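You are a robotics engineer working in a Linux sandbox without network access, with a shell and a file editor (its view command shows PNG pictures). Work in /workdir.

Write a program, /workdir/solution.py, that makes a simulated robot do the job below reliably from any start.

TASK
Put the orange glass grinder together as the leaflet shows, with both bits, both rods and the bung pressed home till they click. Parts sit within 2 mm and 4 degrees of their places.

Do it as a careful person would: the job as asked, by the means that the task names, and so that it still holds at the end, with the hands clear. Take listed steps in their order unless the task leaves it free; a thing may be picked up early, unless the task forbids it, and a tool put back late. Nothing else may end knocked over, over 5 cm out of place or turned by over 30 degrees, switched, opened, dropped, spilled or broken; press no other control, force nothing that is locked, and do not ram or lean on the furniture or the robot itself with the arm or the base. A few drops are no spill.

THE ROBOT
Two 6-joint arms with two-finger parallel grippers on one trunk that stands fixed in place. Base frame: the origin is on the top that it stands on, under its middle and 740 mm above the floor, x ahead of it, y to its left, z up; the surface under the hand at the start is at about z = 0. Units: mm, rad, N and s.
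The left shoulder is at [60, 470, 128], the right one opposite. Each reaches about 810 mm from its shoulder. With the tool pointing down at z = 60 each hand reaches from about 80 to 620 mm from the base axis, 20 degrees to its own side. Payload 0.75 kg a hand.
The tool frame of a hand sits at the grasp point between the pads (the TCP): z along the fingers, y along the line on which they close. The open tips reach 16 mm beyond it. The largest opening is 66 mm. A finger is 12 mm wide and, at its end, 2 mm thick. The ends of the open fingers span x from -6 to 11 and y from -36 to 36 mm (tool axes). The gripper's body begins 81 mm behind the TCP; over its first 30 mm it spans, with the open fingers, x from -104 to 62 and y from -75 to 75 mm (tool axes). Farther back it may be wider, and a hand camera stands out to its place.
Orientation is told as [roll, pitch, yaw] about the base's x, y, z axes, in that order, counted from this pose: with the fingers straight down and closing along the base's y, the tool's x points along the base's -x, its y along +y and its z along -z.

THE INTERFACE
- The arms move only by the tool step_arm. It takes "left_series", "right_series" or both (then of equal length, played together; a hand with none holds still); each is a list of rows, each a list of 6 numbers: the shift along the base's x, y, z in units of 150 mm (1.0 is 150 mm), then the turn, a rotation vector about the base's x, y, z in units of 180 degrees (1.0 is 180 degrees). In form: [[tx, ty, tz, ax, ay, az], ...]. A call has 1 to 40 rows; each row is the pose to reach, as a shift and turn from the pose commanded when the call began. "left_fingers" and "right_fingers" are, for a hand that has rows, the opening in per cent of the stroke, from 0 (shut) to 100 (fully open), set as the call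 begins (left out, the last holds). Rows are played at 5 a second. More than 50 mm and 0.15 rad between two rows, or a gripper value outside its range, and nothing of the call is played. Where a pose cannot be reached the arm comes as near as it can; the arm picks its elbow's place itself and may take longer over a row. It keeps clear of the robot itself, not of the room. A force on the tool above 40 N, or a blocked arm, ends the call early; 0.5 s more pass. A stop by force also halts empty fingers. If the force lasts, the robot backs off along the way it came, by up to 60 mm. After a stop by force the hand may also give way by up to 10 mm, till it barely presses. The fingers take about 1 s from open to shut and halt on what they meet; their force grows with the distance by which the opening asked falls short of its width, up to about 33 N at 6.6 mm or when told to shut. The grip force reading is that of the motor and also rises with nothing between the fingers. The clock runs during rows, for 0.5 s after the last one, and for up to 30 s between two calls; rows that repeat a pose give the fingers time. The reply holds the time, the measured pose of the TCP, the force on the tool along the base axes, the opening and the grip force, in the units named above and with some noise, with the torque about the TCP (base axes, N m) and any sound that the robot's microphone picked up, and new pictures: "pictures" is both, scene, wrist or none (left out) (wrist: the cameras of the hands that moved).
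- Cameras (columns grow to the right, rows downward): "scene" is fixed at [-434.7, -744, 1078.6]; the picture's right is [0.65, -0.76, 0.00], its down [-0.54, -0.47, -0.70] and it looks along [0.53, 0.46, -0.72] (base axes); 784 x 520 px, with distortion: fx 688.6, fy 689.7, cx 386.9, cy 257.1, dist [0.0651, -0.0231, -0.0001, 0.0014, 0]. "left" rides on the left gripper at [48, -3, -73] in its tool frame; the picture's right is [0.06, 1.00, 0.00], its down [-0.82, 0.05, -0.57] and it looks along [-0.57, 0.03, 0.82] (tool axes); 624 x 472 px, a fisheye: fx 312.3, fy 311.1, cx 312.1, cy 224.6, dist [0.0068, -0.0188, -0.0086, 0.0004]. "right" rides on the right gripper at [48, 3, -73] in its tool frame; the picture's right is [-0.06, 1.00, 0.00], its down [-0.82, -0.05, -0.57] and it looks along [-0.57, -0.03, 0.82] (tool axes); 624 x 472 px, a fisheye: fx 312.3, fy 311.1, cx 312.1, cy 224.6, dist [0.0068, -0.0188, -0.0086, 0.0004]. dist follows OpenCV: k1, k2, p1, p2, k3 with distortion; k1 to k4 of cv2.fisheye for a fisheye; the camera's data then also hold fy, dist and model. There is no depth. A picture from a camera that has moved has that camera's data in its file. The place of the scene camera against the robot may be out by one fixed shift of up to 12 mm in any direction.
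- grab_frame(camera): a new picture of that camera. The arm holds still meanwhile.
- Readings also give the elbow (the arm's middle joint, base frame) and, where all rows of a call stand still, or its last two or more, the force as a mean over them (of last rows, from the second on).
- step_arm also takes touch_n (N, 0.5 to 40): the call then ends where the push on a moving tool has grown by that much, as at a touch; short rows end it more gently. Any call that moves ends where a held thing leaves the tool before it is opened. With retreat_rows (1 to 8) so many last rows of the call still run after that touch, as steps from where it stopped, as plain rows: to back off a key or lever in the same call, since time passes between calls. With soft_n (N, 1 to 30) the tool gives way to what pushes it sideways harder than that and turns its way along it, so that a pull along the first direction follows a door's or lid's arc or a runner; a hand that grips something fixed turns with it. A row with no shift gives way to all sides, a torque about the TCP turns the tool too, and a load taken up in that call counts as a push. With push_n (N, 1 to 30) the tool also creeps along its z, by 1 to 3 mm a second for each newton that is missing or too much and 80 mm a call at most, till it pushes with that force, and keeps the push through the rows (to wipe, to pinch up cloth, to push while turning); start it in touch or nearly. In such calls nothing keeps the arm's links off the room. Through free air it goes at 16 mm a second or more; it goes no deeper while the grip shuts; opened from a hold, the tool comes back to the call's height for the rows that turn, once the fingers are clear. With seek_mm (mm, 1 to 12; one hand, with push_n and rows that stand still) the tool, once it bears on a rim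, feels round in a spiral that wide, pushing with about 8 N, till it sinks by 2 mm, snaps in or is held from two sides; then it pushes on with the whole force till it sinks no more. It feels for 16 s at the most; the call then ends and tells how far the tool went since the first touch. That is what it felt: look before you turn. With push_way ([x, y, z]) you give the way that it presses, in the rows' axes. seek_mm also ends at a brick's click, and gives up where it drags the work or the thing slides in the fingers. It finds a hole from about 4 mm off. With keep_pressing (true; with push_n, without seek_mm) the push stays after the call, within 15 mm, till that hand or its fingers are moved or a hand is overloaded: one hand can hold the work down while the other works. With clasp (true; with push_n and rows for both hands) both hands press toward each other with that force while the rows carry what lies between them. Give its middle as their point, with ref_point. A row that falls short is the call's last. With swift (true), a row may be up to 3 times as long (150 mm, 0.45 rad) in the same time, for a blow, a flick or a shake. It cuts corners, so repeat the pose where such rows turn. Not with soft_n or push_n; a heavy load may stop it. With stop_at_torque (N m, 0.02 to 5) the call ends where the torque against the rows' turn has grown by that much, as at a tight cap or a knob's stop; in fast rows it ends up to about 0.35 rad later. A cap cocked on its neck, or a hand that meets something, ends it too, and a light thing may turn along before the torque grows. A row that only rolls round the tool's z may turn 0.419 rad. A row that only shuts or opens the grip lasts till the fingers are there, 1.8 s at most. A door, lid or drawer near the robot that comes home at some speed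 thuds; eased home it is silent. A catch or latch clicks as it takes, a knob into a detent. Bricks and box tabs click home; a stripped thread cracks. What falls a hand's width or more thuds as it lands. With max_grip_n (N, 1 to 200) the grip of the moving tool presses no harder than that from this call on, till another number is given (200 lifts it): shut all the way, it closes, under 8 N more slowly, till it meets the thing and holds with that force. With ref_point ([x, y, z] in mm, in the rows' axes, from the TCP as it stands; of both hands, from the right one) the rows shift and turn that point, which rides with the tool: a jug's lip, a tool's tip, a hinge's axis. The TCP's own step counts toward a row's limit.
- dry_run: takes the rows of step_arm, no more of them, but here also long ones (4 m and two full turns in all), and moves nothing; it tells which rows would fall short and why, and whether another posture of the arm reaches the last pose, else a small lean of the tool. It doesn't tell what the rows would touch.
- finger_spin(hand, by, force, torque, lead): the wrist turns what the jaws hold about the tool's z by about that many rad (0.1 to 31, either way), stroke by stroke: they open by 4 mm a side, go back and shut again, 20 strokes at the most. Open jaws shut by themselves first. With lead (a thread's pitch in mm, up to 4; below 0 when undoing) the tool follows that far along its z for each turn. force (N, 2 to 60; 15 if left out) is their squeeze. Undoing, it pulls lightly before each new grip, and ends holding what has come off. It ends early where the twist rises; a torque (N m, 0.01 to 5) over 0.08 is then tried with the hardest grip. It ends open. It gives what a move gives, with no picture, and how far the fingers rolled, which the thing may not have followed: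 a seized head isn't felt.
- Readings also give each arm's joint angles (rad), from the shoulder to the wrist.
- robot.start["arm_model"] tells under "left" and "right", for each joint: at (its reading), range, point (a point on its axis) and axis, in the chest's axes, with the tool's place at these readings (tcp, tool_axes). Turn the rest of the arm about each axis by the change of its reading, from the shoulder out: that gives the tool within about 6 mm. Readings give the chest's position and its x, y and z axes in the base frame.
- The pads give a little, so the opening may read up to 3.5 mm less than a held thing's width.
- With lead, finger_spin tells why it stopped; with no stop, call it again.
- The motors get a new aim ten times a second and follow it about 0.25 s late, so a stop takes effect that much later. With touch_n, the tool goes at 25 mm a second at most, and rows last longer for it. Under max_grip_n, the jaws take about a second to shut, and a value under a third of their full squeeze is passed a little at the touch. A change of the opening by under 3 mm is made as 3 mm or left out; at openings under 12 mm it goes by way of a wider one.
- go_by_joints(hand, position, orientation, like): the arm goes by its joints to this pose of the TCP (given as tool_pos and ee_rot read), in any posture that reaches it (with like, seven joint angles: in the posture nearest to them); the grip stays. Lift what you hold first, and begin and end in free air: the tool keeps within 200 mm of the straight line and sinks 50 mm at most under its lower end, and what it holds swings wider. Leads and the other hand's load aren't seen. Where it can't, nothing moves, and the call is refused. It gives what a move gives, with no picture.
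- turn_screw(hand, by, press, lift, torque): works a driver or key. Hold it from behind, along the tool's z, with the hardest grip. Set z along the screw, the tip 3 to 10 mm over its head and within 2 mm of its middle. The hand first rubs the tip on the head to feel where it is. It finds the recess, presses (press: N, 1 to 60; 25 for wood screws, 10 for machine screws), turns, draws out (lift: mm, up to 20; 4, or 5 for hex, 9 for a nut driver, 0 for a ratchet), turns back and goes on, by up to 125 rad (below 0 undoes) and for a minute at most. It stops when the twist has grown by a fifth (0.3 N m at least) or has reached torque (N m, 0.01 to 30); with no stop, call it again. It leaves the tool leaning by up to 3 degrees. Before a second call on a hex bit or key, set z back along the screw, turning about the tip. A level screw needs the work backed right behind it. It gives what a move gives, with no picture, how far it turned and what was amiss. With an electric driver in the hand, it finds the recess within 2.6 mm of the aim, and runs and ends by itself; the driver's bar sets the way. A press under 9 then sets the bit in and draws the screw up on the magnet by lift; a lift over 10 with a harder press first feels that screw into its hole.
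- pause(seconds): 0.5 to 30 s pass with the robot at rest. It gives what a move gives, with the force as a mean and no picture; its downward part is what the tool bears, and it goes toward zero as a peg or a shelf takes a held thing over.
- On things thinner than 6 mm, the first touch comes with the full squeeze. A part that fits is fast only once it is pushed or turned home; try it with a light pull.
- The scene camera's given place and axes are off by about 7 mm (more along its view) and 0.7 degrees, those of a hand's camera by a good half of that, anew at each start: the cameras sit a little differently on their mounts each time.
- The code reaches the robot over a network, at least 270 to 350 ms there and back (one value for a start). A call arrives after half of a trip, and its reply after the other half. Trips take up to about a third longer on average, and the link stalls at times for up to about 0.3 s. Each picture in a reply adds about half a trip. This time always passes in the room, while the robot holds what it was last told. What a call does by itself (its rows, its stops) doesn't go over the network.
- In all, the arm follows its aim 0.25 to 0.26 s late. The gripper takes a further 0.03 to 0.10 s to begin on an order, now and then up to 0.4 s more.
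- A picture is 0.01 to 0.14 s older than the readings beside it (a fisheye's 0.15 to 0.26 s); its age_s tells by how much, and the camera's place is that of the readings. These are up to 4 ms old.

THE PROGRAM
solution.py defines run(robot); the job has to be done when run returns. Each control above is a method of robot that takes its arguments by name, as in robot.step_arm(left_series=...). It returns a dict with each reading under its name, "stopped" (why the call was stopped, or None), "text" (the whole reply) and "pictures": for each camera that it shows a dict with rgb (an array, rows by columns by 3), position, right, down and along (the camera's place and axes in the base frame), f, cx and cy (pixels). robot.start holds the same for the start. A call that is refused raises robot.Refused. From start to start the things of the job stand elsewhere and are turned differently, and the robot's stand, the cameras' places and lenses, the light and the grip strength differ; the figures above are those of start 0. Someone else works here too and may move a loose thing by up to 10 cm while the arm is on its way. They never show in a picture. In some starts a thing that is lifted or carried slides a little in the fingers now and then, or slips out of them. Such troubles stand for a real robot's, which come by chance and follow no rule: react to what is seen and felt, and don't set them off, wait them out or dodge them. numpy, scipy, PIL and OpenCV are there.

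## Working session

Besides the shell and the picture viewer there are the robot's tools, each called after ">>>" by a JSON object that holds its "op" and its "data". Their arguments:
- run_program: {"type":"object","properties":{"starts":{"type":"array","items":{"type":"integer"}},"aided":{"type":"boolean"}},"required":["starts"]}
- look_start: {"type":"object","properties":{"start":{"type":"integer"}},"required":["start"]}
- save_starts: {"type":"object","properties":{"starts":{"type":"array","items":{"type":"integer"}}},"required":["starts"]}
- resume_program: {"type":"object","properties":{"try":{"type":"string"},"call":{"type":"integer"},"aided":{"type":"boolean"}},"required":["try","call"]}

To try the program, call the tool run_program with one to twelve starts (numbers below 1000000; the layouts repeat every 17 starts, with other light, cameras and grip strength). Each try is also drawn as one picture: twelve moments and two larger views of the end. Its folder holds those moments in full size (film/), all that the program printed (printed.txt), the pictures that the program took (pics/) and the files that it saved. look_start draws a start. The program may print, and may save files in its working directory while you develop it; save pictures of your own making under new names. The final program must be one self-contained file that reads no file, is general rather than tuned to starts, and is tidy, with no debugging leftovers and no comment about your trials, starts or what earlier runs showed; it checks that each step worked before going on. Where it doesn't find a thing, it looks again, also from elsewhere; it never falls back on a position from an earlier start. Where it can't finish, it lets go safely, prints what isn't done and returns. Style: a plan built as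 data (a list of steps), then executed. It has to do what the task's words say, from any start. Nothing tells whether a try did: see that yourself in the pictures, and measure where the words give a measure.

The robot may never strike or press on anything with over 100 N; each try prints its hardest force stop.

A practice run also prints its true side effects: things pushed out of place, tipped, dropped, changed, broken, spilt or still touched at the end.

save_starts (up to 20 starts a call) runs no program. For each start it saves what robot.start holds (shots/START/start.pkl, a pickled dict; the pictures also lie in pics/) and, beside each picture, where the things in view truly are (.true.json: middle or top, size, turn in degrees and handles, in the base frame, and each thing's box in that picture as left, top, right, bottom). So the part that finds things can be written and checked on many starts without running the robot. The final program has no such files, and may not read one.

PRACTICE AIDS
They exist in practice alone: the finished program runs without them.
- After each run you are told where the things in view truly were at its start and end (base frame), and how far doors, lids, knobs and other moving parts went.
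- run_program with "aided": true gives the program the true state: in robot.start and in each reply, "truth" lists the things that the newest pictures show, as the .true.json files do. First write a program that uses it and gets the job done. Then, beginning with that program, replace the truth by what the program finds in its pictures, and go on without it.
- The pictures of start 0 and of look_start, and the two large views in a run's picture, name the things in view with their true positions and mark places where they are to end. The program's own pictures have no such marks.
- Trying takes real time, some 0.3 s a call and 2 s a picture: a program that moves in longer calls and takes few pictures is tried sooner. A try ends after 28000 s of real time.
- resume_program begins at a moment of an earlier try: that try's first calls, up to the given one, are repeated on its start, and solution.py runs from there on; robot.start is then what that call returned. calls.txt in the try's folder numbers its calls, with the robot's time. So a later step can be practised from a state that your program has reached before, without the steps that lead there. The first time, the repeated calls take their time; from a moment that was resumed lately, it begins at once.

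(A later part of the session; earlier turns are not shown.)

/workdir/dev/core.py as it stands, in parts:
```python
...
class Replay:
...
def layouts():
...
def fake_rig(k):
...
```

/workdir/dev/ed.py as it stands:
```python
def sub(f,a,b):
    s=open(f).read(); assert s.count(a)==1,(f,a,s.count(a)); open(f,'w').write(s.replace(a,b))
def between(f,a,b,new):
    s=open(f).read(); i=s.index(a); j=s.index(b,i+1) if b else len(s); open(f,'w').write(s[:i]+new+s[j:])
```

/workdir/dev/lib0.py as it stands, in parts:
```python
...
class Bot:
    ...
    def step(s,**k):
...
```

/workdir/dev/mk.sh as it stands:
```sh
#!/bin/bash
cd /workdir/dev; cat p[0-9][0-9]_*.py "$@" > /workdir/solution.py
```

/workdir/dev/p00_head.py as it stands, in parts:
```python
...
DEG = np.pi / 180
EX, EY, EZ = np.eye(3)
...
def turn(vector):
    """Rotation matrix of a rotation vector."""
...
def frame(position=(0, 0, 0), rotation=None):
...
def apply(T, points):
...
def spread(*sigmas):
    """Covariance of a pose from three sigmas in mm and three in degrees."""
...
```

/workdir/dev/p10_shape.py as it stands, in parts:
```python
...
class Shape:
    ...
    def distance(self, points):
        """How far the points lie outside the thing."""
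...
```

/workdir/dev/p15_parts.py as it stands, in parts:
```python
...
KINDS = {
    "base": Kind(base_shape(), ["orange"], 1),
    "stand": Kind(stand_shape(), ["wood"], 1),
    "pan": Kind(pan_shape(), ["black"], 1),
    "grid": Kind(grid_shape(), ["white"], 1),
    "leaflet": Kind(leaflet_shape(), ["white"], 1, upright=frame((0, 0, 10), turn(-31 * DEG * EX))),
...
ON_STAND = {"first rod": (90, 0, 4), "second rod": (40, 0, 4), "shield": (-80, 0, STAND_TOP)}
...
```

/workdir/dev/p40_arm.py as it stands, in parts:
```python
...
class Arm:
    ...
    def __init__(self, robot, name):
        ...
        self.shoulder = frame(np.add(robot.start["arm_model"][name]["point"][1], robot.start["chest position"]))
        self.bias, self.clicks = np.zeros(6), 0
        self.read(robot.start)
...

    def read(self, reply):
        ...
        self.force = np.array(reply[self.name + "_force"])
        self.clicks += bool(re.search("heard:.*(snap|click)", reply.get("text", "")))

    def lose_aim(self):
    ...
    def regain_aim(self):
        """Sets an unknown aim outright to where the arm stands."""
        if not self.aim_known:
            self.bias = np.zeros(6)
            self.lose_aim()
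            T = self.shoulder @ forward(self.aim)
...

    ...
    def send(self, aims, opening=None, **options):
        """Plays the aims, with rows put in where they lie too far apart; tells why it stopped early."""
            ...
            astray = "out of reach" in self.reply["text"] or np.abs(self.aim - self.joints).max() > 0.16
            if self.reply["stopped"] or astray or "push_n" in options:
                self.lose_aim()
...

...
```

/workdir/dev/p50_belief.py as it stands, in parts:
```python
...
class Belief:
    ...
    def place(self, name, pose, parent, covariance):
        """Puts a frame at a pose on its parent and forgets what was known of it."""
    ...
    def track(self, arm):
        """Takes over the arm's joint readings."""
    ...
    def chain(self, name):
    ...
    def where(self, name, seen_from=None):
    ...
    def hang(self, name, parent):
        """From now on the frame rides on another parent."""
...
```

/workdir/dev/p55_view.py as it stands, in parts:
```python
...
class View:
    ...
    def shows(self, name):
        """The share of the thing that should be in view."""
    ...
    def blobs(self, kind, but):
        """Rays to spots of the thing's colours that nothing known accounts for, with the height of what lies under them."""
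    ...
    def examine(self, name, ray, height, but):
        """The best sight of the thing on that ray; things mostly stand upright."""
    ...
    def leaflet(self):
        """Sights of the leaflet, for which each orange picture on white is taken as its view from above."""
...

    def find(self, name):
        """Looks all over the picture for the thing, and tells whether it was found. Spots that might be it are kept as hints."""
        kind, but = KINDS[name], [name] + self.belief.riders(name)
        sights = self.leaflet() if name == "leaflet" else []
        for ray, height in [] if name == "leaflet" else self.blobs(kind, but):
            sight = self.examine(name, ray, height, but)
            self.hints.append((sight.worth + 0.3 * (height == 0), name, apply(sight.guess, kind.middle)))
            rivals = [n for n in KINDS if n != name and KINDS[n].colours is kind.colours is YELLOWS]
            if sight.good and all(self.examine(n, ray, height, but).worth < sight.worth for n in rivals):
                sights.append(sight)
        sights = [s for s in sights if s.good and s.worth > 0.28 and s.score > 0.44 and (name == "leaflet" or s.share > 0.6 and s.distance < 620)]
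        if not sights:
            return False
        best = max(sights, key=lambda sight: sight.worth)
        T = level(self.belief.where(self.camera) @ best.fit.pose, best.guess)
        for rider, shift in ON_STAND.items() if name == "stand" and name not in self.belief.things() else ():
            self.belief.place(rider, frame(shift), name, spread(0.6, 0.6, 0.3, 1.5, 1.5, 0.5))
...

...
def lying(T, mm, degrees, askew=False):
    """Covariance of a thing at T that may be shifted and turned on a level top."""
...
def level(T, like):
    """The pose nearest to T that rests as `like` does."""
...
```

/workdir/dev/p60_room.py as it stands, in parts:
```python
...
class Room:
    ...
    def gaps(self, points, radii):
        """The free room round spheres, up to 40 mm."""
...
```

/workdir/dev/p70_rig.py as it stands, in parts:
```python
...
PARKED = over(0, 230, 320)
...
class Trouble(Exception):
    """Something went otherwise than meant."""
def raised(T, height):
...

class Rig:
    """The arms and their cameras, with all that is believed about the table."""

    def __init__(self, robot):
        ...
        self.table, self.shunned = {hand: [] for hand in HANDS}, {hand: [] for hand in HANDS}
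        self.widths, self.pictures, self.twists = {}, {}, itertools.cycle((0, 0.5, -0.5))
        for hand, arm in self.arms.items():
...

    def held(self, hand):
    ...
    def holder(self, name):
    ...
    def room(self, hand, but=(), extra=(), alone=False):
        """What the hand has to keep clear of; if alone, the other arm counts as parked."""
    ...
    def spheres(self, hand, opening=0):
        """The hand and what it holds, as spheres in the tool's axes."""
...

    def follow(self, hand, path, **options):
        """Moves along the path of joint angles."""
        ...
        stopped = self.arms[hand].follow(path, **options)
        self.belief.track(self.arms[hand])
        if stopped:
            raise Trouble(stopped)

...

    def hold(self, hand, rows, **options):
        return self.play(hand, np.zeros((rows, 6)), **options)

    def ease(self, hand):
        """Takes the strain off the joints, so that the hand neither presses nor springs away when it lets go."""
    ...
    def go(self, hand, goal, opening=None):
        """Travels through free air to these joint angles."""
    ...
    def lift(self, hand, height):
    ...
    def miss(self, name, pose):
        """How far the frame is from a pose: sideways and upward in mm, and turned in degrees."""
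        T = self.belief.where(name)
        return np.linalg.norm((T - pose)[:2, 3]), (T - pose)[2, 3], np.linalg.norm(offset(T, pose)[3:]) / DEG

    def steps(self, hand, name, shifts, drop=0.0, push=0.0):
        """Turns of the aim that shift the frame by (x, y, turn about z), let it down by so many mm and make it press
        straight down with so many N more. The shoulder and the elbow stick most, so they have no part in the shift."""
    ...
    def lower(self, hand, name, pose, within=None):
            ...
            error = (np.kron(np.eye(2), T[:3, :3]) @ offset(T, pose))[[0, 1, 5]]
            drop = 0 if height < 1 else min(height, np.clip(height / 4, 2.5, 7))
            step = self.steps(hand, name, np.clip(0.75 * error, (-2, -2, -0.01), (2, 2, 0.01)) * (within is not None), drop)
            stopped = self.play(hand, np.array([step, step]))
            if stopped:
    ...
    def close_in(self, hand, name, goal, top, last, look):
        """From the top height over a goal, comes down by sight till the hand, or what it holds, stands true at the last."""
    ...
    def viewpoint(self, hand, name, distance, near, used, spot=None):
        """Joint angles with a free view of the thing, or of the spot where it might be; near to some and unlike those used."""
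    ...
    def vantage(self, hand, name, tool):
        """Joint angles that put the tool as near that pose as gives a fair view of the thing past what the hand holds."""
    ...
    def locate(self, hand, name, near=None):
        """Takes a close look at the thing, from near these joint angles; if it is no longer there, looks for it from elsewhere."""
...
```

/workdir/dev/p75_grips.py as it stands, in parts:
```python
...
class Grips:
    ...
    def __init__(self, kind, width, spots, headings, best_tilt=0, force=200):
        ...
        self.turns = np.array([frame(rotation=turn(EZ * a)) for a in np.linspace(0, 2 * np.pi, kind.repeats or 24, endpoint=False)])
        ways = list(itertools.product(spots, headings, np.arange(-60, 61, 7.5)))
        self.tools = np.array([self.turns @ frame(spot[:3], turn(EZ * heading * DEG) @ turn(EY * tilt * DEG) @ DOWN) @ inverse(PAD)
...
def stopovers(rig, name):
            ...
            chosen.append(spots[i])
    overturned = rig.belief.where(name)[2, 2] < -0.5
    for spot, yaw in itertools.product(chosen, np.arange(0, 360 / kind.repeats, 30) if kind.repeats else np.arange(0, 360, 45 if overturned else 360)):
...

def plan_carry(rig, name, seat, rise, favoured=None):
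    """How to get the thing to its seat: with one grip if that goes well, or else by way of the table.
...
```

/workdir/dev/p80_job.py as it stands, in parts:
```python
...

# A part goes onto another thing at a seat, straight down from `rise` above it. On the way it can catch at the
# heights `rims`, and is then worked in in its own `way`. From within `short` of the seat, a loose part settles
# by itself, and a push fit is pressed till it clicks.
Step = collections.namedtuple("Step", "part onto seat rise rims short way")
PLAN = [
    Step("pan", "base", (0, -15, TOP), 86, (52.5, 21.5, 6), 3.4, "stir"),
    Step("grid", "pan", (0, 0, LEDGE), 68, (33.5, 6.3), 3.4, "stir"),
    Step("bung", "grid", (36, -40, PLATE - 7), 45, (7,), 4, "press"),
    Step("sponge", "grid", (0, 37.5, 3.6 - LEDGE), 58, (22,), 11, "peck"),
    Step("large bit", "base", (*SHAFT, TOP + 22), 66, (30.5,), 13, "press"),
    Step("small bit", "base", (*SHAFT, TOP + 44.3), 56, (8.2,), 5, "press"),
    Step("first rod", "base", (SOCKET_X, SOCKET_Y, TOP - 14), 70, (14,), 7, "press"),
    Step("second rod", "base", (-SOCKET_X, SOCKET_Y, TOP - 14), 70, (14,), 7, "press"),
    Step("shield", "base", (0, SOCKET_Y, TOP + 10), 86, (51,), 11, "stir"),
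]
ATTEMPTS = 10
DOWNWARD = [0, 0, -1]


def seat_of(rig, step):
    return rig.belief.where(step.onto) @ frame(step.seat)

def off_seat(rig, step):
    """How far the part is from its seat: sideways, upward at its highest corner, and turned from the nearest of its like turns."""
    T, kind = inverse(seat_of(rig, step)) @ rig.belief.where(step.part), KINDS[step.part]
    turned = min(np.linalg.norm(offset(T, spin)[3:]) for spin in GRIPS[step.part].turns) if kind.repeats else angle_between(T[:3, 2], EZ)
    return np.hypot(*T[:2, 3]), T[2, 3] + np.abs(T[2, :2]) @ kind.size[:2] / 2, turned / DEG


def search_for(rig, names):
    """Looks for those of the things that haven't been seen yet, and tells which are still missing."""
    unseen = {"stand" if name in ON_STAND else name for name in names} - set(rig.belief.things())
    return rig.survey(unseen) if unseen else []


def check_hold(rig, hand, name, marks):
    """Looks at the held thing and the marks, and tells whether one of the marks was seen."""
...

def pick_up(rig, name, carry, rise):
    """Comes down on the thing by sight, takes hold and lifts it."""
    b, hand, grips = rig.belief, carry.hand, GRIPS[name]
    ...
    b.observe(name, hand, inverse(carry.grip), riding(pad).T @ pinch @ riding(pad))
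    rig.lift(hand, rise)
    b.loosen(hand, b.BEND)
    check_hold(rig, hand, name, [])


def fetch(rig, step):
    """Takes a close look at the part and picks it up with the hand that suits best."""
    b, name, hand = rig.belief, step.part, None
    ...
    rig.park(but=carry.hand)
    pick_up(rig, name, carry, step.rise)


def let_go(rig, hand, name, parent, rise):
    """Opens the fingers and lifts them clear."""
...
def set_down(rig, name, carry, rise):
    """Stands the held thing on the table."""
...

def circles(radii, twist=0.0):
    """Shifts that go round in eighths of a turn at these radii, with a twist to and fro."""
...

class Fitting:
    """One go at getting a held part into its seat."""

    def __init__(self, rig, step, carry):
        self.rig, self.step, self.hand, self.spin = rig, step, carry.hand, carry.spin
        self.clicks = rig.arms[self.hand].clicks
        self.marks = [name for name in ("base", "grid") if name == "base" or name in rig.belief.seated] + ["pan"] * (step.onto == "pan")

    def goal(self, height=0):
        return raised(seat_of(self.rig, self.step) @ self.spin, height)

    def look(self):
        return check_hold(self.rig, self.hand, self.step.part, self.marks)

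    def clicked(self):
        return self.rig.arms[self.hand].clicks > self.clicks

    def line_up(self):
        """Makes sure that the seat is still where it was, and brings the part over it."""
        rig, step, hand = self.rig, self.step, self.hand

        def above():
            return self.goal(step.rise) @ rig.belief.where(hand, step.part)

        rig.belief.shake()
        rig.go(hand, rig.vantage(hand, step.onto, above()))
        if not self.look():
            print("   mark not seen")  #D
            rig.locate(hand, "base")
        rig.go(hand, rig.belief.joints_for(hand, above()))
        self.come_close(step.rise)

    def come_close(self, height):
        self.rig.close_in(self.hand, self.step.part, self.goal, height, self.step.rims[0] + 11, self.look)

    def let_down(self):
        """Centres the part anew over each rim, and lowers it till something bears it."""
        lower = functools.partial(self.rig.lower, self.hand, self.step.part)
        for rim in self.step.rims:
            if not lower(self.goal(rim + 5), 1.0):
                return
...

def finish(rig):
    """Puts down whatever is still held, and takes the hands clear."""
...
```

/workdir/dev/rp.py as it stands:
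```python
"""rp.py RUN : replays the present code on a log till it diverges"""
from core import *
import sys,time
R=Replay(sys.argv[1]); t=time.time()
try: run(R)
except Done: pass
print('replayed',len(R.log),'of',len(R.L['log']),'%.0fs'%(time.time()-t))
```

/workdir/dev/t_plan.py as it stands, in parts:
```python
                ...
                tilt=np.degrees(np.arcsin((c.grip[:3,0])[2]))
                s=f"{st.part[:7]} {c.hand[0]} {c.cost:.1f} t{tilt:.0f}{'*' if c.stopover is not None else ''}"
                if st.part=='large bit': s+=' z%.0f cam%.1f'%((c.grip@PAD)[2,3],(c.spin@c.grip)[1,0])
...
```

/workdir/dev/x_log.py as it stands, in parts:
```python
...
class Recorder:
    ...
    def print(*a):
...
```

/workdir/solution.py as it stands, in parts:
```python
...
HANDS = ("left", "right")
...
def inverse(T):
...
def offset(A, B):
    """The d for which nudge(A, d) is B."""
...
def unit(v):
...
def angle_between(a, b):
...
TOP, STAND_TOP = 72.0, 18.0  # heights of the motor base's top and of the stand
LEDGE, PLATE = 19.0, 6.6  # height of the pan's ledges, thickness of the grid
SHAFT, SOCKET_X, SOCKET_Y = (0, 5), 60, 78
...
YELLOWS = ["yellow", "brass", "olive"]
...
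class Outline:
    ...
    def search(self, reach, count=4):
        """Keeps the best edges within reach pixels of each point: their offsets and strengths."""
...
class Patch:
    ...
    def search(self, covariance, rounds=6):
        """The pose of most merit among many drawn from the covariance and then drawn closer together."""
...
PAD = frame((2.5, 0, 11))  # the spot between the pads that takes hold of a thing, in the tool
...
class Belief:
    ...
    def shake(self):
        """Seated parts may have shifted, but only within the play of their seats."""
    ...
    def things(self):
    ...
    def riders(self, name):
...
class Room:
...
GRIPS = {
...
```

View /workdir/tmp/a.png

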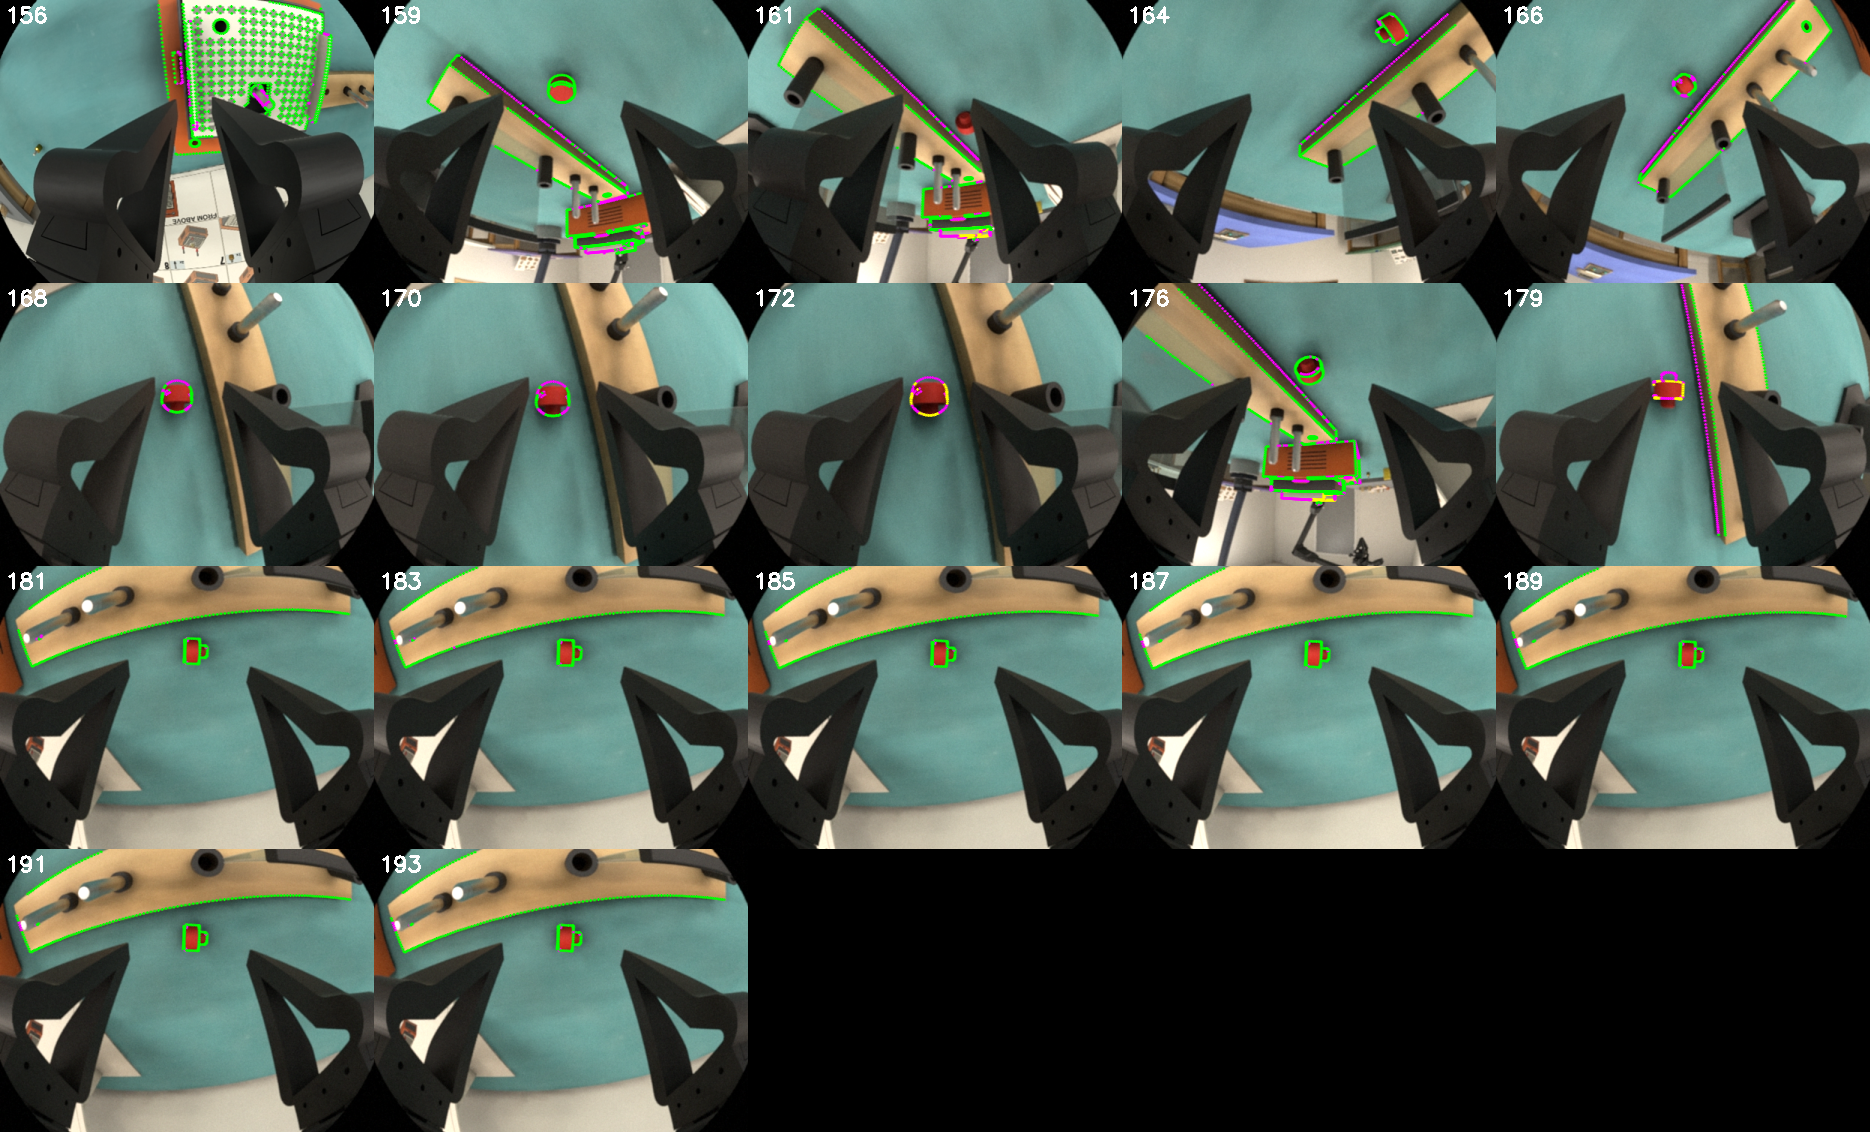

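```bash
cd /workdir/dev; export OMP_NUM_THREADS=1; cat > t_lying.py <<'E'
"""t_lying.py NAME REST N : plans for a thing moved at random and resting so"""
from core import *
import sys,time
name,rest,N=sys.argv[1],int(sys.argv[2]),int(sys.argv[3])
rng=np.random.default_rng(1); step=[s for s in PLAN if s.part==name][0]; out=[]; t0=time.time()
def scene(k):
    rig=fake_rig(k); b=rig.belief
    for s in PLAN[:PLAN.index(step)]: b.place(s.part,frame(s.seat),s.onto,spread(*[.1]*6)); b.seated[s.part]=frame(s.seat)
    return rig
cases=[(14,(409,331),166)]*(name=='bung')+[(i%17,None,None) for i in range(N)]
for k,xy,yaw in cases:
    rig=scene(k); b=rig.belief; home=b.where(name)[:2,3]
    while True:
        a=rng.uniform(0,2*np.pi); p=np.array(xy) if xy else home+rng.uniform(50,95)*np.array([np.cos(a),np.sin(a)])
        T=frame(rotation=turn(EZ*(yaw if xy else rng.uniform(0,360))*DEG))@KINDS[name].rests[rest]; T[:2,3]+=p-apply(T,KINDS[name].middle)[:2]
        if xy or rig.room('left',[name]).gaps(np.array([[*p,45.0]]),0)[0]>KINDS[name].size[:2].max()/2+20 and min(s.distance(apply(bk,[[*p,10.0]]))[0] for s,bk,*_ in rig.room('left',[name]).things)>KINDS[name].size[:2].max()/2+12: break
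    b.place(name,T,None,spread(*[.1]*6)); chain=[]
    for _ in range(4):
        c=plan_carry(rig,name,seat_of(rig,step),step.rise)
        chain.append(f"{c.cost:.1f}" + ('' if c.hand is None else c.hand[0]+f"{np.degrees(np.arctan2(c.grip[2,0],-c.grip[2,2])):.0f}") + ('' if c.stopover is None else 'U' if c.stopover[2,2]>.9 else 'L'))
        if c.stopover is None: break
        b.place(name,c.stopover@c.spin,None,spread(*[.1]*6))
    out.append(f"{k}:"+'>'.join(chain))
print(' '.join(out)); print('inf',sum('inf' in o for o in out),'of',len(out),time.time()-t0)
E
python t_lying.py bung 2 34 & python t_lying.py bung 1 34; wait
```

```text
14:5.5l-60 0:3.1r38 1:inf 2:inf 3:1.8l-60 4:9.4l60 5:2.6l-53 6:2.4l-45 7:inf 8:7.8r-53 9:1.4l-53 10:inf 11:inf 12:2.3l-53 13:10.8l53 14:1.5l-53 15:inf 16:inf 0:inf 1:3.3l53 2:inf 3:inf 4:4.0l60 5:2.4l-53 6:infl-60 7:inf 8:inf 9:inf 10:2.9l-45 11:8.1r-53 12:inf 13:inf 14:1.6l-53 15:inf 16:infl53
inf 18 of 35 68.12324810028076
14:1.2l-38 0:0.4r-15 1:1.8l-60 2:3.9l45 3:0.4l-15 4:0.8l-38 5:0.4l-15 6:0.9l-38 7:1.1r-38 8:1.1l-38 9:0.4l-23 10:1.0l-30 11:0.8r-38 12:0.9l-38 13:1.1l-38 14:0.4l-7 15:1.2l-45 16:1.0r-38 0:2.3r-45 1:0.5l-23 2:3.8l45 3:0.9l-38 4:0.6l-30 5:0.4l-15 6:1.1l-45 7:6.4r-60 8:0.9r-38 9:1.2l-45 10:0.4l-23 11:1.7r23 12:1.3l-45 13:2.6l38 14:0.4l-7 15:1.8l-60 16:1.1l-30
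inf 0 of 35 81.47093510627747
```

```bash
cd /workdir/dev; export OMP_NUM_THREADS=1; python - <<'E'
from ed import *
sub('p75_grips.py','np.arange(-60, 61, 7.5)','[*np.arange(-60, 61, 7.5), -75, 75, -90, 90]')
between('p75_grips.py','    overturned = rig.belief.where(name)','def plan_carry','''    rests = [kind.rests[0]]
    if rig.belief.where(name)[2, 2] < 0.3:
        rests.append(min(kind.rests, key=lambda rest: abs(rest[2, 2])))
    for rest, spot in itertools.product(rests, chosen):
        for yaw in np.arange(0, 360, 45) if rest[2, 2] < 0.9 else np.arange(0, 360 / kind.repeats, 30) if kind.repeats else [0]:
            yield frame(spot * (1, 1, 0), turn(EZ * yaw * DEG)) @ rest


''')
E
python t_lying.py bung 2 17 & python t_lying.py "large bit" 1 17; wait
```

```text
14:5.5l-60 0:3.1r38 1:inf 2:11.9l90L>2.3l-53 3:1.8l-60 4:5.5l-90L>1.4l-53 5:2.6l-53 6:2.4l-45 7:8.2r75L>2.1r-53 8:6.6l-90L>2.6l-53 9:1.4l-53 10:6.6l-90L>1.9r-60 11:6.5r-90L>2.4r-45 12:2.3l-53 13:6.7l-90L>2.4l-53 14:1.5l-53 15:9.8l90L>1.5l-53 16:7.0l-90L>2.3l-53
inf 1 of 18 355.65355610847473Traceback (most recent call last):
  File "/workdir/dev/t_lying.py", line 12, in <module>
    rig=scene(k); b=rig.belief; home=b.where(name)[:2,3]
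                                     ~~~~~~~^^^^^^
  File "/workdir/dev/p50_belief.py", line 79, in where
    return self.relation(name, seen_from)[0]
           ~~~~~~~~~~~~~^^^^^^^^^^^^^^^^^
  File "/workdir/dev/p50_belief.py", line 74, in relation
    (A, JA), (B, JB) = self.chain(seen_from), self.chain(name)
                                              ~~~~~~~~~~^^^^^^
  File "/workdir/dev/p50_belief.py", line 64, in chain
    T, J = self.chain(self.parent[name])
                      ~~~~~~~~~~~^^^^^^
KeyError: 'large bit'
```

```bash
cd /workdir/dev; export OMP_NUM_THREADS=1; python - <<'E'
from ed import *
sub('t_lying.py',"cases=[(14,(409,331),166)]*(name=='bung')+[(i%17,None,None) for i in range(N)]","cases=[(14,(409,331),y) for y in (166,-14,76,-104)]*(name=='bung')+[(i%17,None,None) for i in range(N) if name in layouts()[i%17] or name in ON_STAND]")
sub('t_lying.py',"    for s in PLAN[:PLAN.index(step)]:","    if name in ON_STAND: b.hang(name,None)\n    for s in PLAN[:PLAN.index(step)]:")
E
python t_lying.py bung 2 2 & python t_lying.py "large bit" 1 8; wait;  python t_lying.py "small bit" 1 8 & python t_lying.py "first rod" 1 8; wait
```

```text
14:5.5l-60 14:6.3l-90L>1.5l-53 14:2.1l-60 14:inf 0:6.4r-90L>2.3l-53 1:10.5r90L>1.5l-53
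inf 1 of 6 112.66342496871948
0:1.1r-53 1:2.6r-53U>0.1l-15 2:11.9r-75L>2.7r-53U>0.1r-15 3:12.7r-90L>3.7l53 4:1.2r-53 5:1.5r-53 6:8.0r75L>1.4r-53
inf 0 of 7 152.72397828102112
0:2.6r-60 1:16.9r90L>3.1l-60 2:3.1r-60 3:11.4r90L>3.4r-53 4:16.2r90L>7.9r-75L>3.0r-60 5:7.1r-90L>2.6r-60 6:11.1r90L>2.9l-60 7:10.5r90L>2.6r-60
inf 0 of 8 140.11024570465088
0:8.8l-90L>3.0l-53U>0.0r-15 1:3.0l-53U>0.0r-15 2:5.4l-90L>1.4l-53 3:18.2l90L>3.0l-53U>0.0r-15 4:inf 5:8.5l-75L>1.5l-53 6:1.5l-53 7:7.2l-60U>0.0r-15
inf 1 of 8 249.3530297279358
```

```bash
cd /workdir/dev; export OMP_NUM_THREADS=1; cat > t_case.py <<'E'
"""t_case.py RUN CALL NAME : the plan for the belief that a log had at that look"""
from core import *
import sys,time
R=Replay(sys.argv[1]); rig=Rig(R); b=rig.belief; name=sys.argv[3]
W=[v for v in R.L['views'] if v['call']==int(sys.argv[2])][0]['notes'][-1]['where']
for n in KINDS:
    if n in W: b.place(n,W[n],None,spread(*[.1]*6))
for a in rig.arms.values(): a.joints=PARKED.copy(); b.track(a)
step=[s for s in PLAN if s.part==name][0]; print(W[name][:3].round(2))
for _ in range(4):
    t=time.time(); c=plan_carry(rig,name,seat_of(rig,step),step.rise)
    print(c.cost,c.hand,None if c.hand is None else np.degrees(np.arctan2(c.grip[2,0],-c.grip[2,2])),None if c.stopover is None else c.stopover[:3,2:].T,time.time()-t)
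    if c.stopover is None: break
    b.place(name,c.stopover@c.spin,None,spread(*[.1]*6))
E
python t_case.py 024_start14 181 bung
```

```text
[[  0.97  -0.    -0.24 413.17]
 [ -0.24   0.    -0.97 344.57]
 [  0.     1.     0.    11.33]]
5.617254290110892 left -75.0 [[ -1.   0.   0.]
 [120. 180.  11.]] 20.64633584022522
1.549221524340911 left -52.50000000000001 None 0.6877286434173584
```

```bash
cd /workdir/dev; export OMP_NUM_THREADS=1; python - <<'E'
from ed import *
# ---- finding: keep what was believed in the running, and never take one rod for the other
between('p55_view.py','    def find(self, name):','        sights = [s for s in sights if s.good','''    def find(self, name):
        """Looks all over the picture for the thing, and tells whether it was found. Spots that might be it are kept as hints."""
        b, kind, but = self.belief, KINDS[name], [name] + self.belief.riders(name)
        twins = [apply(b.where(n, self.camera), kind.middle) for n in b.things() if n != name and KINDS[n] is kind]
        sights = self.leaflet() if name == "leaflet" else []
        for ray, height in [] if name == "leaflet" else self.blobs(kind, but):
            sight = self.examine(name, ray, height, but)
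            self.hints.append((sight.worth + 0.3 * (height == 0), name, apply(sight.guess, kind.middle)))
            rivals = [n for n in KINDS if n != name and KINDS[n].colours is kind.colours is YELLOWS]
            if sight.good and all(self.examine(n, ray, height, but).worth < sight.worth for n in rivals):
                if all(angle_between(apply(sight.fit.pose, kind.middle), twin) * sight.distance > 15 for twin in twins):
                    sights.append(sight)
        if name in self.seen and not b.riders(name):
            sights.append(self.attempt(kind.shape, b.where(name), lying(b.where(name), 2, 4), but))
            sights[-1].worth *= 1.1
''')
# ---- arm: clicks
sub('p40_arm.py','self.bias, self.clicks = np.zeros(6), 0','self.bias = np.zeros(6)')
sub('p40_arm.py','''        self.clicks += bool(re.search("heard:.*(snap|click)", reply.get("text", "")))
''','''        self.heard += re.findall("heard:(.*)", reply.get("text", ""))
''')
sub('p40_arm.py','self.bias = np.zeros(6)\n        self.read','self.bias, self.heard = np.zeros(6), []\n        self.read')
# ---- rig
sub('p70_rig.py','''self.widths, self.pictures, self.twists = {}, {}, itertools.cycle((0, 0.5, -0.5))''','''self.widths, self.pictures, self.fast, self.twists = {}, {}, set(), itertools.cycle((0, 0.5, -0.5))''')
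between('p70_rig.py','    def follow(self, hand, path, **options):','    def hold(self','''    def update(self, hand):
        """Takes in the arm's readings, and what was heard of the thing that it holds."""
        arm = self.arms[hand]
        self.belief.track(arm)
        while arm.heard:
            sound = arm.heard.pop(0)
            if "pop" in sound:
                self.fast.discard(self.held(hand))
            if "snap" in sound or "click" in sound:
                self.fast.add(self.held(hand))

    def follow(self, hand, path, **options):
        """Moves along the path of joint angles."""
        self.arms[hand].regain_aim()
        stopped = self.arms[hand].follow(path, **options)
        self.update(hand)
        if stopped:
            raise Trouble(stopped)

    def play(self, hand, steps, **options):
        """Plays small steps of the joints from the present aim."""
        arm = self.arms[hand]
        stopped = arm.send(arm.aim + steps, **options)
        self.update(hand)
        return stopped

''')
sub('p70_rig.py','''        self.belief.track(self.arms[hand])
        self.belief.loosen(hand, self.belief.BEND / 2)''','''        self.update(hand)
        self.belief.loosen(hand, self.belief.BEND / 2)''')
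sub('p70_rig.py','''            T = self.belief.where(name)
            error = (np.kron(np.eye(2), T[:3, :3]) @ offset(T, pose))[[0, 1, 5]]
            drop = 0 if height < 1 else min(height, np.clip(height / 4, 2.5, 7))
            step = self.steps(hand, name, np.clip(0.75 * error, (-2, -2, -0.01), (2, 2, 0.01)) * (within is not None), drop)
''','''            drop = 0 if height < 1 else min(height, np.clip(height / 4, 2.5, 7))
            step = self.steps(hand, name, steering(self.belief.where(name), pose) * (within is not None), drop)
''')
sub('p70_rig.py','''class Rig:
''','''def steering(T, goal):
    """A small shift (x, y, turn about z) that takes a frame most of the way to a pose near it."""
    error = (np.kron(np.eye(2), T[:3, :3]) @ offset(T, goal))[[0, 1, 5]]
    return np.clip(0.75 * error, (-2, -2, -0.01), (2, 2, 0.01))


class Rig:
''')
sub('p40_arm.py',''' or astray or "push_n" in options:''',''' or astray:''')

# ---- job
between('p80_job.py','# A part goes onto another','def seat_of','''# A part goes onto another thing at a seat, straight down from `rise` above it. On the way it can catch at the
# heights `rims`; there it is moved round in circles as wide as `stir`. From within `short` of the seat, a loose
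# part settles by itself, and one that `clicks` is pressed home.
Step = collections.namedtuple("Step", "part onto seat rise rims stir short clicks")
PLAN = [
    Step("pan", "base", (0, -15, TOP), 86, (52.5, 21.5, 6), 6, 4.5, False),
    Step("grid", "pan", (0, 0, LEDGE), 68, (33.5, 6.3), 6, 4.5, False),
    Step("bung", "grid", (36, -40, PLATE - 7), 45, (7,), 2.5, 7.5, True),
    Step("sponge", "grid", (0, 37.5, 3.6 - LEDGE), 58, (22,), 0, 11, False),
    Step("large bit", "base", (*SHAFT, TOP + 22), 66, (30.5,), 5, 13, True),
    Step("small bit", "base", (*SHAFT, TOP + 44.3), 56, (8.2,), 3, 9, True),
    Step("first rod", "base", (SOCKET_X, SOCKET_Y, TOP - 14), 70, (14,), 5, 6, True),
    Step("second rod", "base", (-SOCKET_X, SOCKET_Y, TOP - 14), 70, (14,), 5, 6, True),
    Step("shield", "base", (0, SOCKET_Y, TOP + 10), 86, (51,), 6, 11, False),
]
STEPS = {step.part: step for step in PLAN}
ATTEMPTS = 12


''')
between('p80_job.py','def off_seat','def search_for','''def off_seat(rig, step):
    """How far the part is from its seat: sideways, upward, and turned from the nearest of its like turns."""
    T, kind = inverse(seat_of(rig, step)) @ rig.belief.where(step.part), KINDS[step.part]
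    turned = min(np.linalg.norm(offset(T, spin)[3:]) for spin in GRIPS[step.part].turns) if kind.repeats else angle_between(T[:3, 2], EZ)
    return np.hypot(*T[:2, 3]), T[2, 3], turned / DEG


def entered(rig, step):
    """Whether the part is a push fit that stands in its place already, so that pressing is all that is left to do."""
    sideways, height, turned = off_seat(rig, step)
    return step.part in rig.fast or step.clicks and sideways < 2 and height < 3.5 and turned < 10


''')
sub('p80_job.py','''def pick_up(rig, name, carry, rise):
    """Comes down on the thing by sight, takes hold and lifts it."""''','''def take_hold(rig, name, carry, rise):
    """Comes down on the thing by sight and grips it."""''')
sub('p80_job.py','''    rig.lift(hand, rise)
    b.loosen(hand, b.BEND)
    check_hold(rig, hand, name, [])
''','')
sub('p80_job.py','''    """Takes a close look at the part and picks it up with the hand that suits best."""''','''    """Takes a close look at the part and picks it up with the hand that suits best; one that has entered its seat is only gripped."""''')
sub('p80_job.py','''    pick_up(rig, name, carry, step.rise)
''','''    stays = entered(rig, step)
    take_hold(rig, name, carry, step.rise)
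    if not stays:
        rig.lift(carry.hand, step.rise)
        b.loosen(carry.hand, b.BEND)
        check_hold(rig, carry.hand, name, [])
''')
between('p80_job.py','def circles(','def finish(','''class Fitting:
    """One go at getting a held part into its seat, where it is to have that spin about its own axis."""

    EIGHTHS = np.arange(9) * np.pi / 4
    CIRCLE = np.vstack([np.c_[np.cos(EIGHTHS), np.sin(EIGHTHS), 0.003 * np.sin(2 * EIGHTHS)], np.zeros((2, 3))])

    def __init__(self, rig, step, spin):
        self.rig, self.step, self.hand, self.spin = rig, step, rig.holder(step.part), spin
        self.marks = [name for name in ("base", "grid") if name == "base" or name in rig.belief.seated] + ["pan"] * (step.onto == "pan")

    def goal(self, height=0):
        return raised(seat_of(self.rig, self.step) @ self.spin, height)

    def height(self):
        return off_seat(self.rig, self.step)[1]

    def look(self):
        return check_hold(self.rig, self.hand, self.step.part, self.marks)

    def line_up(self):
        """Makes sure that the seat is still where it was, and brings the part over it."""
        rig, step, hand = self.rig, self.step, self.hand

        def above():
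            return self.goal(step.rise) @ rig.belief.where(hand, step.part)

        rig.belief.shake()
        rig.go(hand, rig.vantage(hand, step.onto, above()))
        if not self.look():
            print("   mark not seen")  #D
            rig.locate(hand, "base")
        rig.go(hand, rig.belief.joints_for(hand, above()))

    def work_in(self):
        """Brings the part down from over its seat. Where it sticks on the way, it is lifted off and let down anew."""
        rig, step = self.rig, self.step
        for top in (step.rise, step.rims[0] + 28, step.rims[0] + 28):
            rig.close_in(self.hand, step.part, self.goal, top, step.rims[0] + 11, self.look)
            self.let_down()
            print("   felt", np.round(off_seat(rig, step), 1), rig.arms[self.hand].force)  #D
            rig.ease(self.hand)
            self.look()
            sideways, height, turned = off_seat(rig, step)
            print("   seen", np.round((sideways, height, turned), 1), "CLICK" * (step.part in rig.fast))  #D
            if step.part in rig.fast or -5 < height < step.short and sideways < 4 and turned < 8:
                return
            rig.lift(self.hand, max(10, step.rims[0] + 28 - height))
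        raise Trouble("it didn't go in")

    def let_down(self):
        """Centres the part anew over each rim, and lowers it till something bears it."""
        lower = functools.partial(self.rig.lower, self.hand, self.step.part)
        for rim in self.step.rims:
            if lower(self.goal(rim + 5), 1.0):
                self.look()
                lower(self.goal(rim + 2.5), 0.45)
                print("   rim", rim, np.round(self.rig.miss(self.step.part, self.goal(rim)), 2))  #D
                lower(self.goal(rim - 4), np.inf)
            if not self.stir(rim):
                return
        lower(self.goal(-8))

    def circle(self, radius, level, push, drop=0.0):
        """Moves the part once round the seat's axis, as measured so far up from its foot, and pushes down so many N harder."""
        rig, part, up = self.rig, self.step.part, frame(EZ * level)
        shifts = radius * self.CIRCLE + steering(rig.belief.where(part) @ up, self.goal() @ up)
        stopped = rig.play(self.hand, rig.steps(self.hand, part, shifts, drop, push))
        rig.belief.loosen(self.hand, rig.belief.BEND / 4)
        self.look()
        print("   circle", radius, push, np.round(off_seat(rig, self.step), 1), rig.arms[self.hand].force, "CLICK" * (part in rig.fast), stopped or "")  #D
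        return not stopped

    def stir(self, rim):
        """While the part rests on the rim, moves it round in ever wider circles under a light push. Tells whether it sank."""
        self.look()
        for radius in (1.5, 2, 2.5, 3, 3.5, 4, 5, 6):
            if radius > self.step.stir or self.height() < rim - 2 or not self.circle(radius, 0, 1):
                break
        return self.height() < rim - 2

    def settle(self):
        """A flat part with one edge down may have the other on a rim; drawn toward its low side, it drops in when let go."""
        rig, part = self.rig, self.step.part
        T = rig.belief.where(part)
        if np.abs(T[2, :2]) @ KINDS[part].size[:2] > 4:
            print("   draw")  #D
            rig.play(self.hand, rig.steps(self.hand, part, np.outer(np.r_[1:6, 5, 5], unit(T[:3, 2] * (1, 1, 0)))))
            rig.ease(self.hand)

    def press(self):
        """Pushes straight down ever harder, rocking the part a little and keeping the grip right over the seat.
        It goes on after the click, since that sets the part straight. A part that is right down has clicked, heard or not."""
        rig, step, lowest = self.rig, self.step, self.height() + 1
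        for _ in range(7):
            _, height, turned = off_seat(rig, step)
            if step.part not in rig.fast and height > 4 and turned > 12:
                break
            grip = (rig.belief.where(self.hand, step.part) @ PAD)[2, 3]
            if not self.circle(1.3, grip, 4, np.clip(lowest - height, 0, 8)):
                break
            lowest = min(lowest, height)
        else:
            if self.height() < 1.6 and off_seat(rig, step)[2] < 4:
                rig.fast.add(step.part)
        rig.ease(self.hand)
        if step.part not in rig.fast:
            rig.lift(self.hand, step.rims[0] + 11)
            raise Trouble("it didn't click")


def sits(rig, step, hand):
    """Whether the part is seen on its seat: from where the hand is, or else from better places."""
    b, name, used = rig.belief, step.part, []
    for limit in (1.5, 2.0, 2.6):
        if used:
            b.loosen(name, spread(1, 1, 1, 1.5, 1.5, 1.5))
            q = rig.viewpoint(hand, name, 140, used[-1], used)
            rig.go(hand, used[-1] if q is None else q, 66)
        used.append(rig.arms[hand].joints)
        seen = name in rig.look(hand, ["base", name]).seen
        sideways, height, turned = off_seat(rig, step)
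        print("   after", seen, np.round(off_seat(rig, step), 2))  #D
        corner = abs(height) + np.abs(b.where(name)[2, :2]) @ KINDS[name].size[:2] / 2
        if seen and max(0.9 * sideways, 0.7 * corner, 0.75 * turned) < limit:
            return True
    return False


def put_in(rig, step, spin):
    """Takes the held part to its seat, works it in, lets go and checks the outcome."""
    b, fitting, again = rig.belief, Fitting(rig, step, spin), step.part in rig.fast
    if not entered(rig, step):
        fitting.line_up()
        fitting.work_in()
    if step.clicks:
        fitting.press()
    else:
        fitting.settle()
    let_go(rig, fitting.hand, step.part, step.onto, min(step.rise, 60))
    if not sits(rig, step, fitting.hand) and not again:
        raise Trouble("it doesn't sit right")
    b.seated[step.part] = frame(step.seat)
    b.shake()


def back_off(rig):
    """After trouble: notes what has left the fingers, lets go of what is fast, and lifts the hands clear."""
    b = rig.belief
    for hand, arm in rig.arms.items():
        step = STEPS.get(rig.held(hand))
        if step:
            rig.hold(hand, 3)
        if step and step.part in rig.fast:
            let_go(rig, hand, step.part, step.onto, 30)
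        elif step and arm.opening < GRIPS[step.part].narrowest:
            if off_seat(rig, step)[0] < 12:
                b.place(step.part, frame(step.seat), step.onto, spread(1, 1, 3, 3, 3, 3))
            else:
                T = level(b.where(step.part), np.eye(4))
                b.place(step.part, T, None, lying(T, 30, 30))
        for _ in range(4):
            if rig.room(hand).clearance(arm.joints[None], rig.spheres(hand))[0] < 15:
                rig.lift(hand, 30)


def do_step(rig, step):
    """Gets one part to its seat. Where something goes wrong it tries anew, and shuns the posture in which it did."""
    name, tries = step.part, 0
    rig.shunned = {hand: [] for hand in HANDS}
    for attempt in range(ATTEMPTS):
        try:
            if attempt:
                back_off(rig)
            if not rig.holder(name):
                fetch(rig, step)
                tries = 0
            if entered(rig, step):
                spin = level(inverse(seat_of(rig, step)) @ rig.belief.where(name), np.eye(4))
                put_in(rig, step, frame(rotation=spin[:3, :3]))
                return True
            carry = plan_carry(rig, name, seat_of(rig, step) if tries < 2 else None, step.rise)
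            if np.isinf(carry.cost):
                raise Trouble("no way to put it down")
            if carry.stopover is not None:
                set_down(rig, name, carry, step.rise)
                continue
            tries += 1
            put_in(rig, step, carry.spin)
            return True
        except Trouble as trouble:
            print(f"{name}: {trouble}")
            for hand, arm in rig.arms.items():
                if np.abs(arm.joints - PARKED).max() > 0.1:
                    rig.shunned[hand].append(arm.joints)
    return name in rig.fast


''')
E
grep -n "clicks\|DOWNWARD" p??_*.py; ./mk.sh x_log.py; python -c "import ast;ast.parse(open('/workdir/solution.py').read())"; python -m pyflakes /workdir/solution.py 2>/dev/null | head
```

```text
p80_job.py:7:# part settles by itself, and one that `clicks` is pressed home.
p80_job.py:8:Step = collections.namedtuple("Step", "part onto seat rise rims stir short clicks")
p80_job.py:38:    return step.part in rig.fast or step.clicks and sideways < 2 and height < 3.5 and turned < 10
p80_job.py:263:    if step.clicks:
```

```bash
cd /workdir/dev; export OMP_NUM_THREADS=1; python - <<'E'
from ed import *
sub('p55_view.py','if name in self.seen and not b.riders(name):','if b.parent.get(name, "") is None and not b.riders(name) and self.shows(name) > 0.6:')
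sub('p80_job.py','''    stays = entered(rig, step)
    take_hold(rig, name, carry, step.rise)
    if not stays:
        rig.lift(carry.hand, step.rise)
        b.loosen(carry.hand, b.BEND)
        check_hold(rig, carry.hand, name, [])
''','''    take_hold(rig, name, carry, step.rise)


def pick_up(rig, step):
    """Lifts the gripped part and looks how it sits in the fingers."""
    hand = rig.holder(step.part)
    rig.lift(hand, step.rise)
    rig.belief.loosen(hand, rig.belief.BEND)
    check_hold(rig, hand, step.part, [])
''')
sub('p80_job.py','''picks it up with the hand that suits best; one that has entered its seat is only gripped."""''','''grips it with the hand that suits best."""''')
sub('p80_job.py','''        else:
            if self.height() < 1.6 and off_seat(rig, step)[2] < 4:
                rig.fast.add(step.part)
        rig.ease(self.hand)
''','''        _, height, turned = off_seat(rig, step)
        if height < 1.6 and turned < 4:
            rig.fast.add(step.part)
        rig.ease(self.hand)
''')
between('p80_job.py','def put_in(','def back_off(','''def leave_seated(rig, step, fitting):
    """Gets the part down the last bit of its way, lets go and checks the outcome. One that is fast is set straight once at most."""
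    b, again = rig.belief, step.part in fitting.fast_before
    if step.clicks:
        fitting.press()
    else:
        fitting.settle()
    let_go(rig, fitting.hand, step.part, step.onto, min(step.rise, 60))
    if not sits(rig, step, fitting.hand) and not again:
        raise Trouble("it doesn't sit right")
    b.seated[step.part] = frame(step.seat)
    b.shake()


''')
sub('p80_job.py','''self.rig, self.step, self.hand, self.spin = rig, step, rig.holder(step.part), spin
''','''self.rig, self.step, self.hand, self.spin, self.fast_before = rig, step, rig.holder(step.part), spin, set(rig.fast)
''')
between('p80_job.py','''                tries = 0
            if entered(rig, step):''','''            carry = plan_carry(rig, name, seat_of(rig, step) if tries''','''                if entered(rig, step):
                    spin = level(rig.belief.where(name, step.onto), np.eye(4))[:3, :3]
                    leave_seated(rig, step, Fitting(rig, step, frame(rotation=spin)))
                    return True
                pick_up(rig, step)
                tries = 0
''')
sub('p80_job.py','''            tries += 1
            put_in(rig, step, carry.spin)
''','''            fitting, tries = Fitting(rig, step, carry.spin), tries + 1
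            fitting.line_up()
            fitting.work_in()
            leave_seated(rig, step, fitting)
''')
E
sed -n '/^def do_step/,/^def finish/p' p80_job.py; ./mk.sh x_log.py; python rp.py 024_start13 | tail -3
```

```text
def do_step(rig, step):
    """Gets one part to its seat. Where something goes wrong it tries anew, and shuns the posture in which it did."""
    name, tries = step.part, 0
    rig.shunned = {hand: [] for hand in HANDS}
    for attempt in range(ATTEMPTS):
        try:
            if attempt:
                back_off(rig)
            if not rig.holder(name):
                fetch(rig, step)
                if entered(rig, step):
                    spin = level(rig.belief.where(name, step.onto), np.eye(4))[:3, :3]
                    leave_seated(rig, step, Fitting(rig, step, frame(rotation=spin)))
                    return True
                pick_up(rig, step)
                tries = 0
            carry = plan_carry(rig, name, seat_of(rig, step) if tries < 2 else None, step.rise)
            if np.isinf(carry.cost):
                raise Trouble("no way to put it down")
            if carry.stopover is not None:
                set_down(rig, name, carry, step.rise)
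                continue
            fitting, tries = Fitting(rig, step, carry.spin), tries + 1
            fitting.line_up()
            fitting.work_in()
            leave_seated(rig, step, fitting)
            return True
        except Trouble as trouble:
            print(f"{name}: {trouble}")
            for hand, arm in rig.arms.items():
                if np.abs(arm.joints - PARKED).max() > 0.1:
                    rig.shunned[hand].append(arm.joints)
    return name in rig.fast


def finish(rig):
   rim 52.5 [0.21 2.48 0.41]
diverged at 80 grab_frame step_arm
replayed 79 of 568 79s
```

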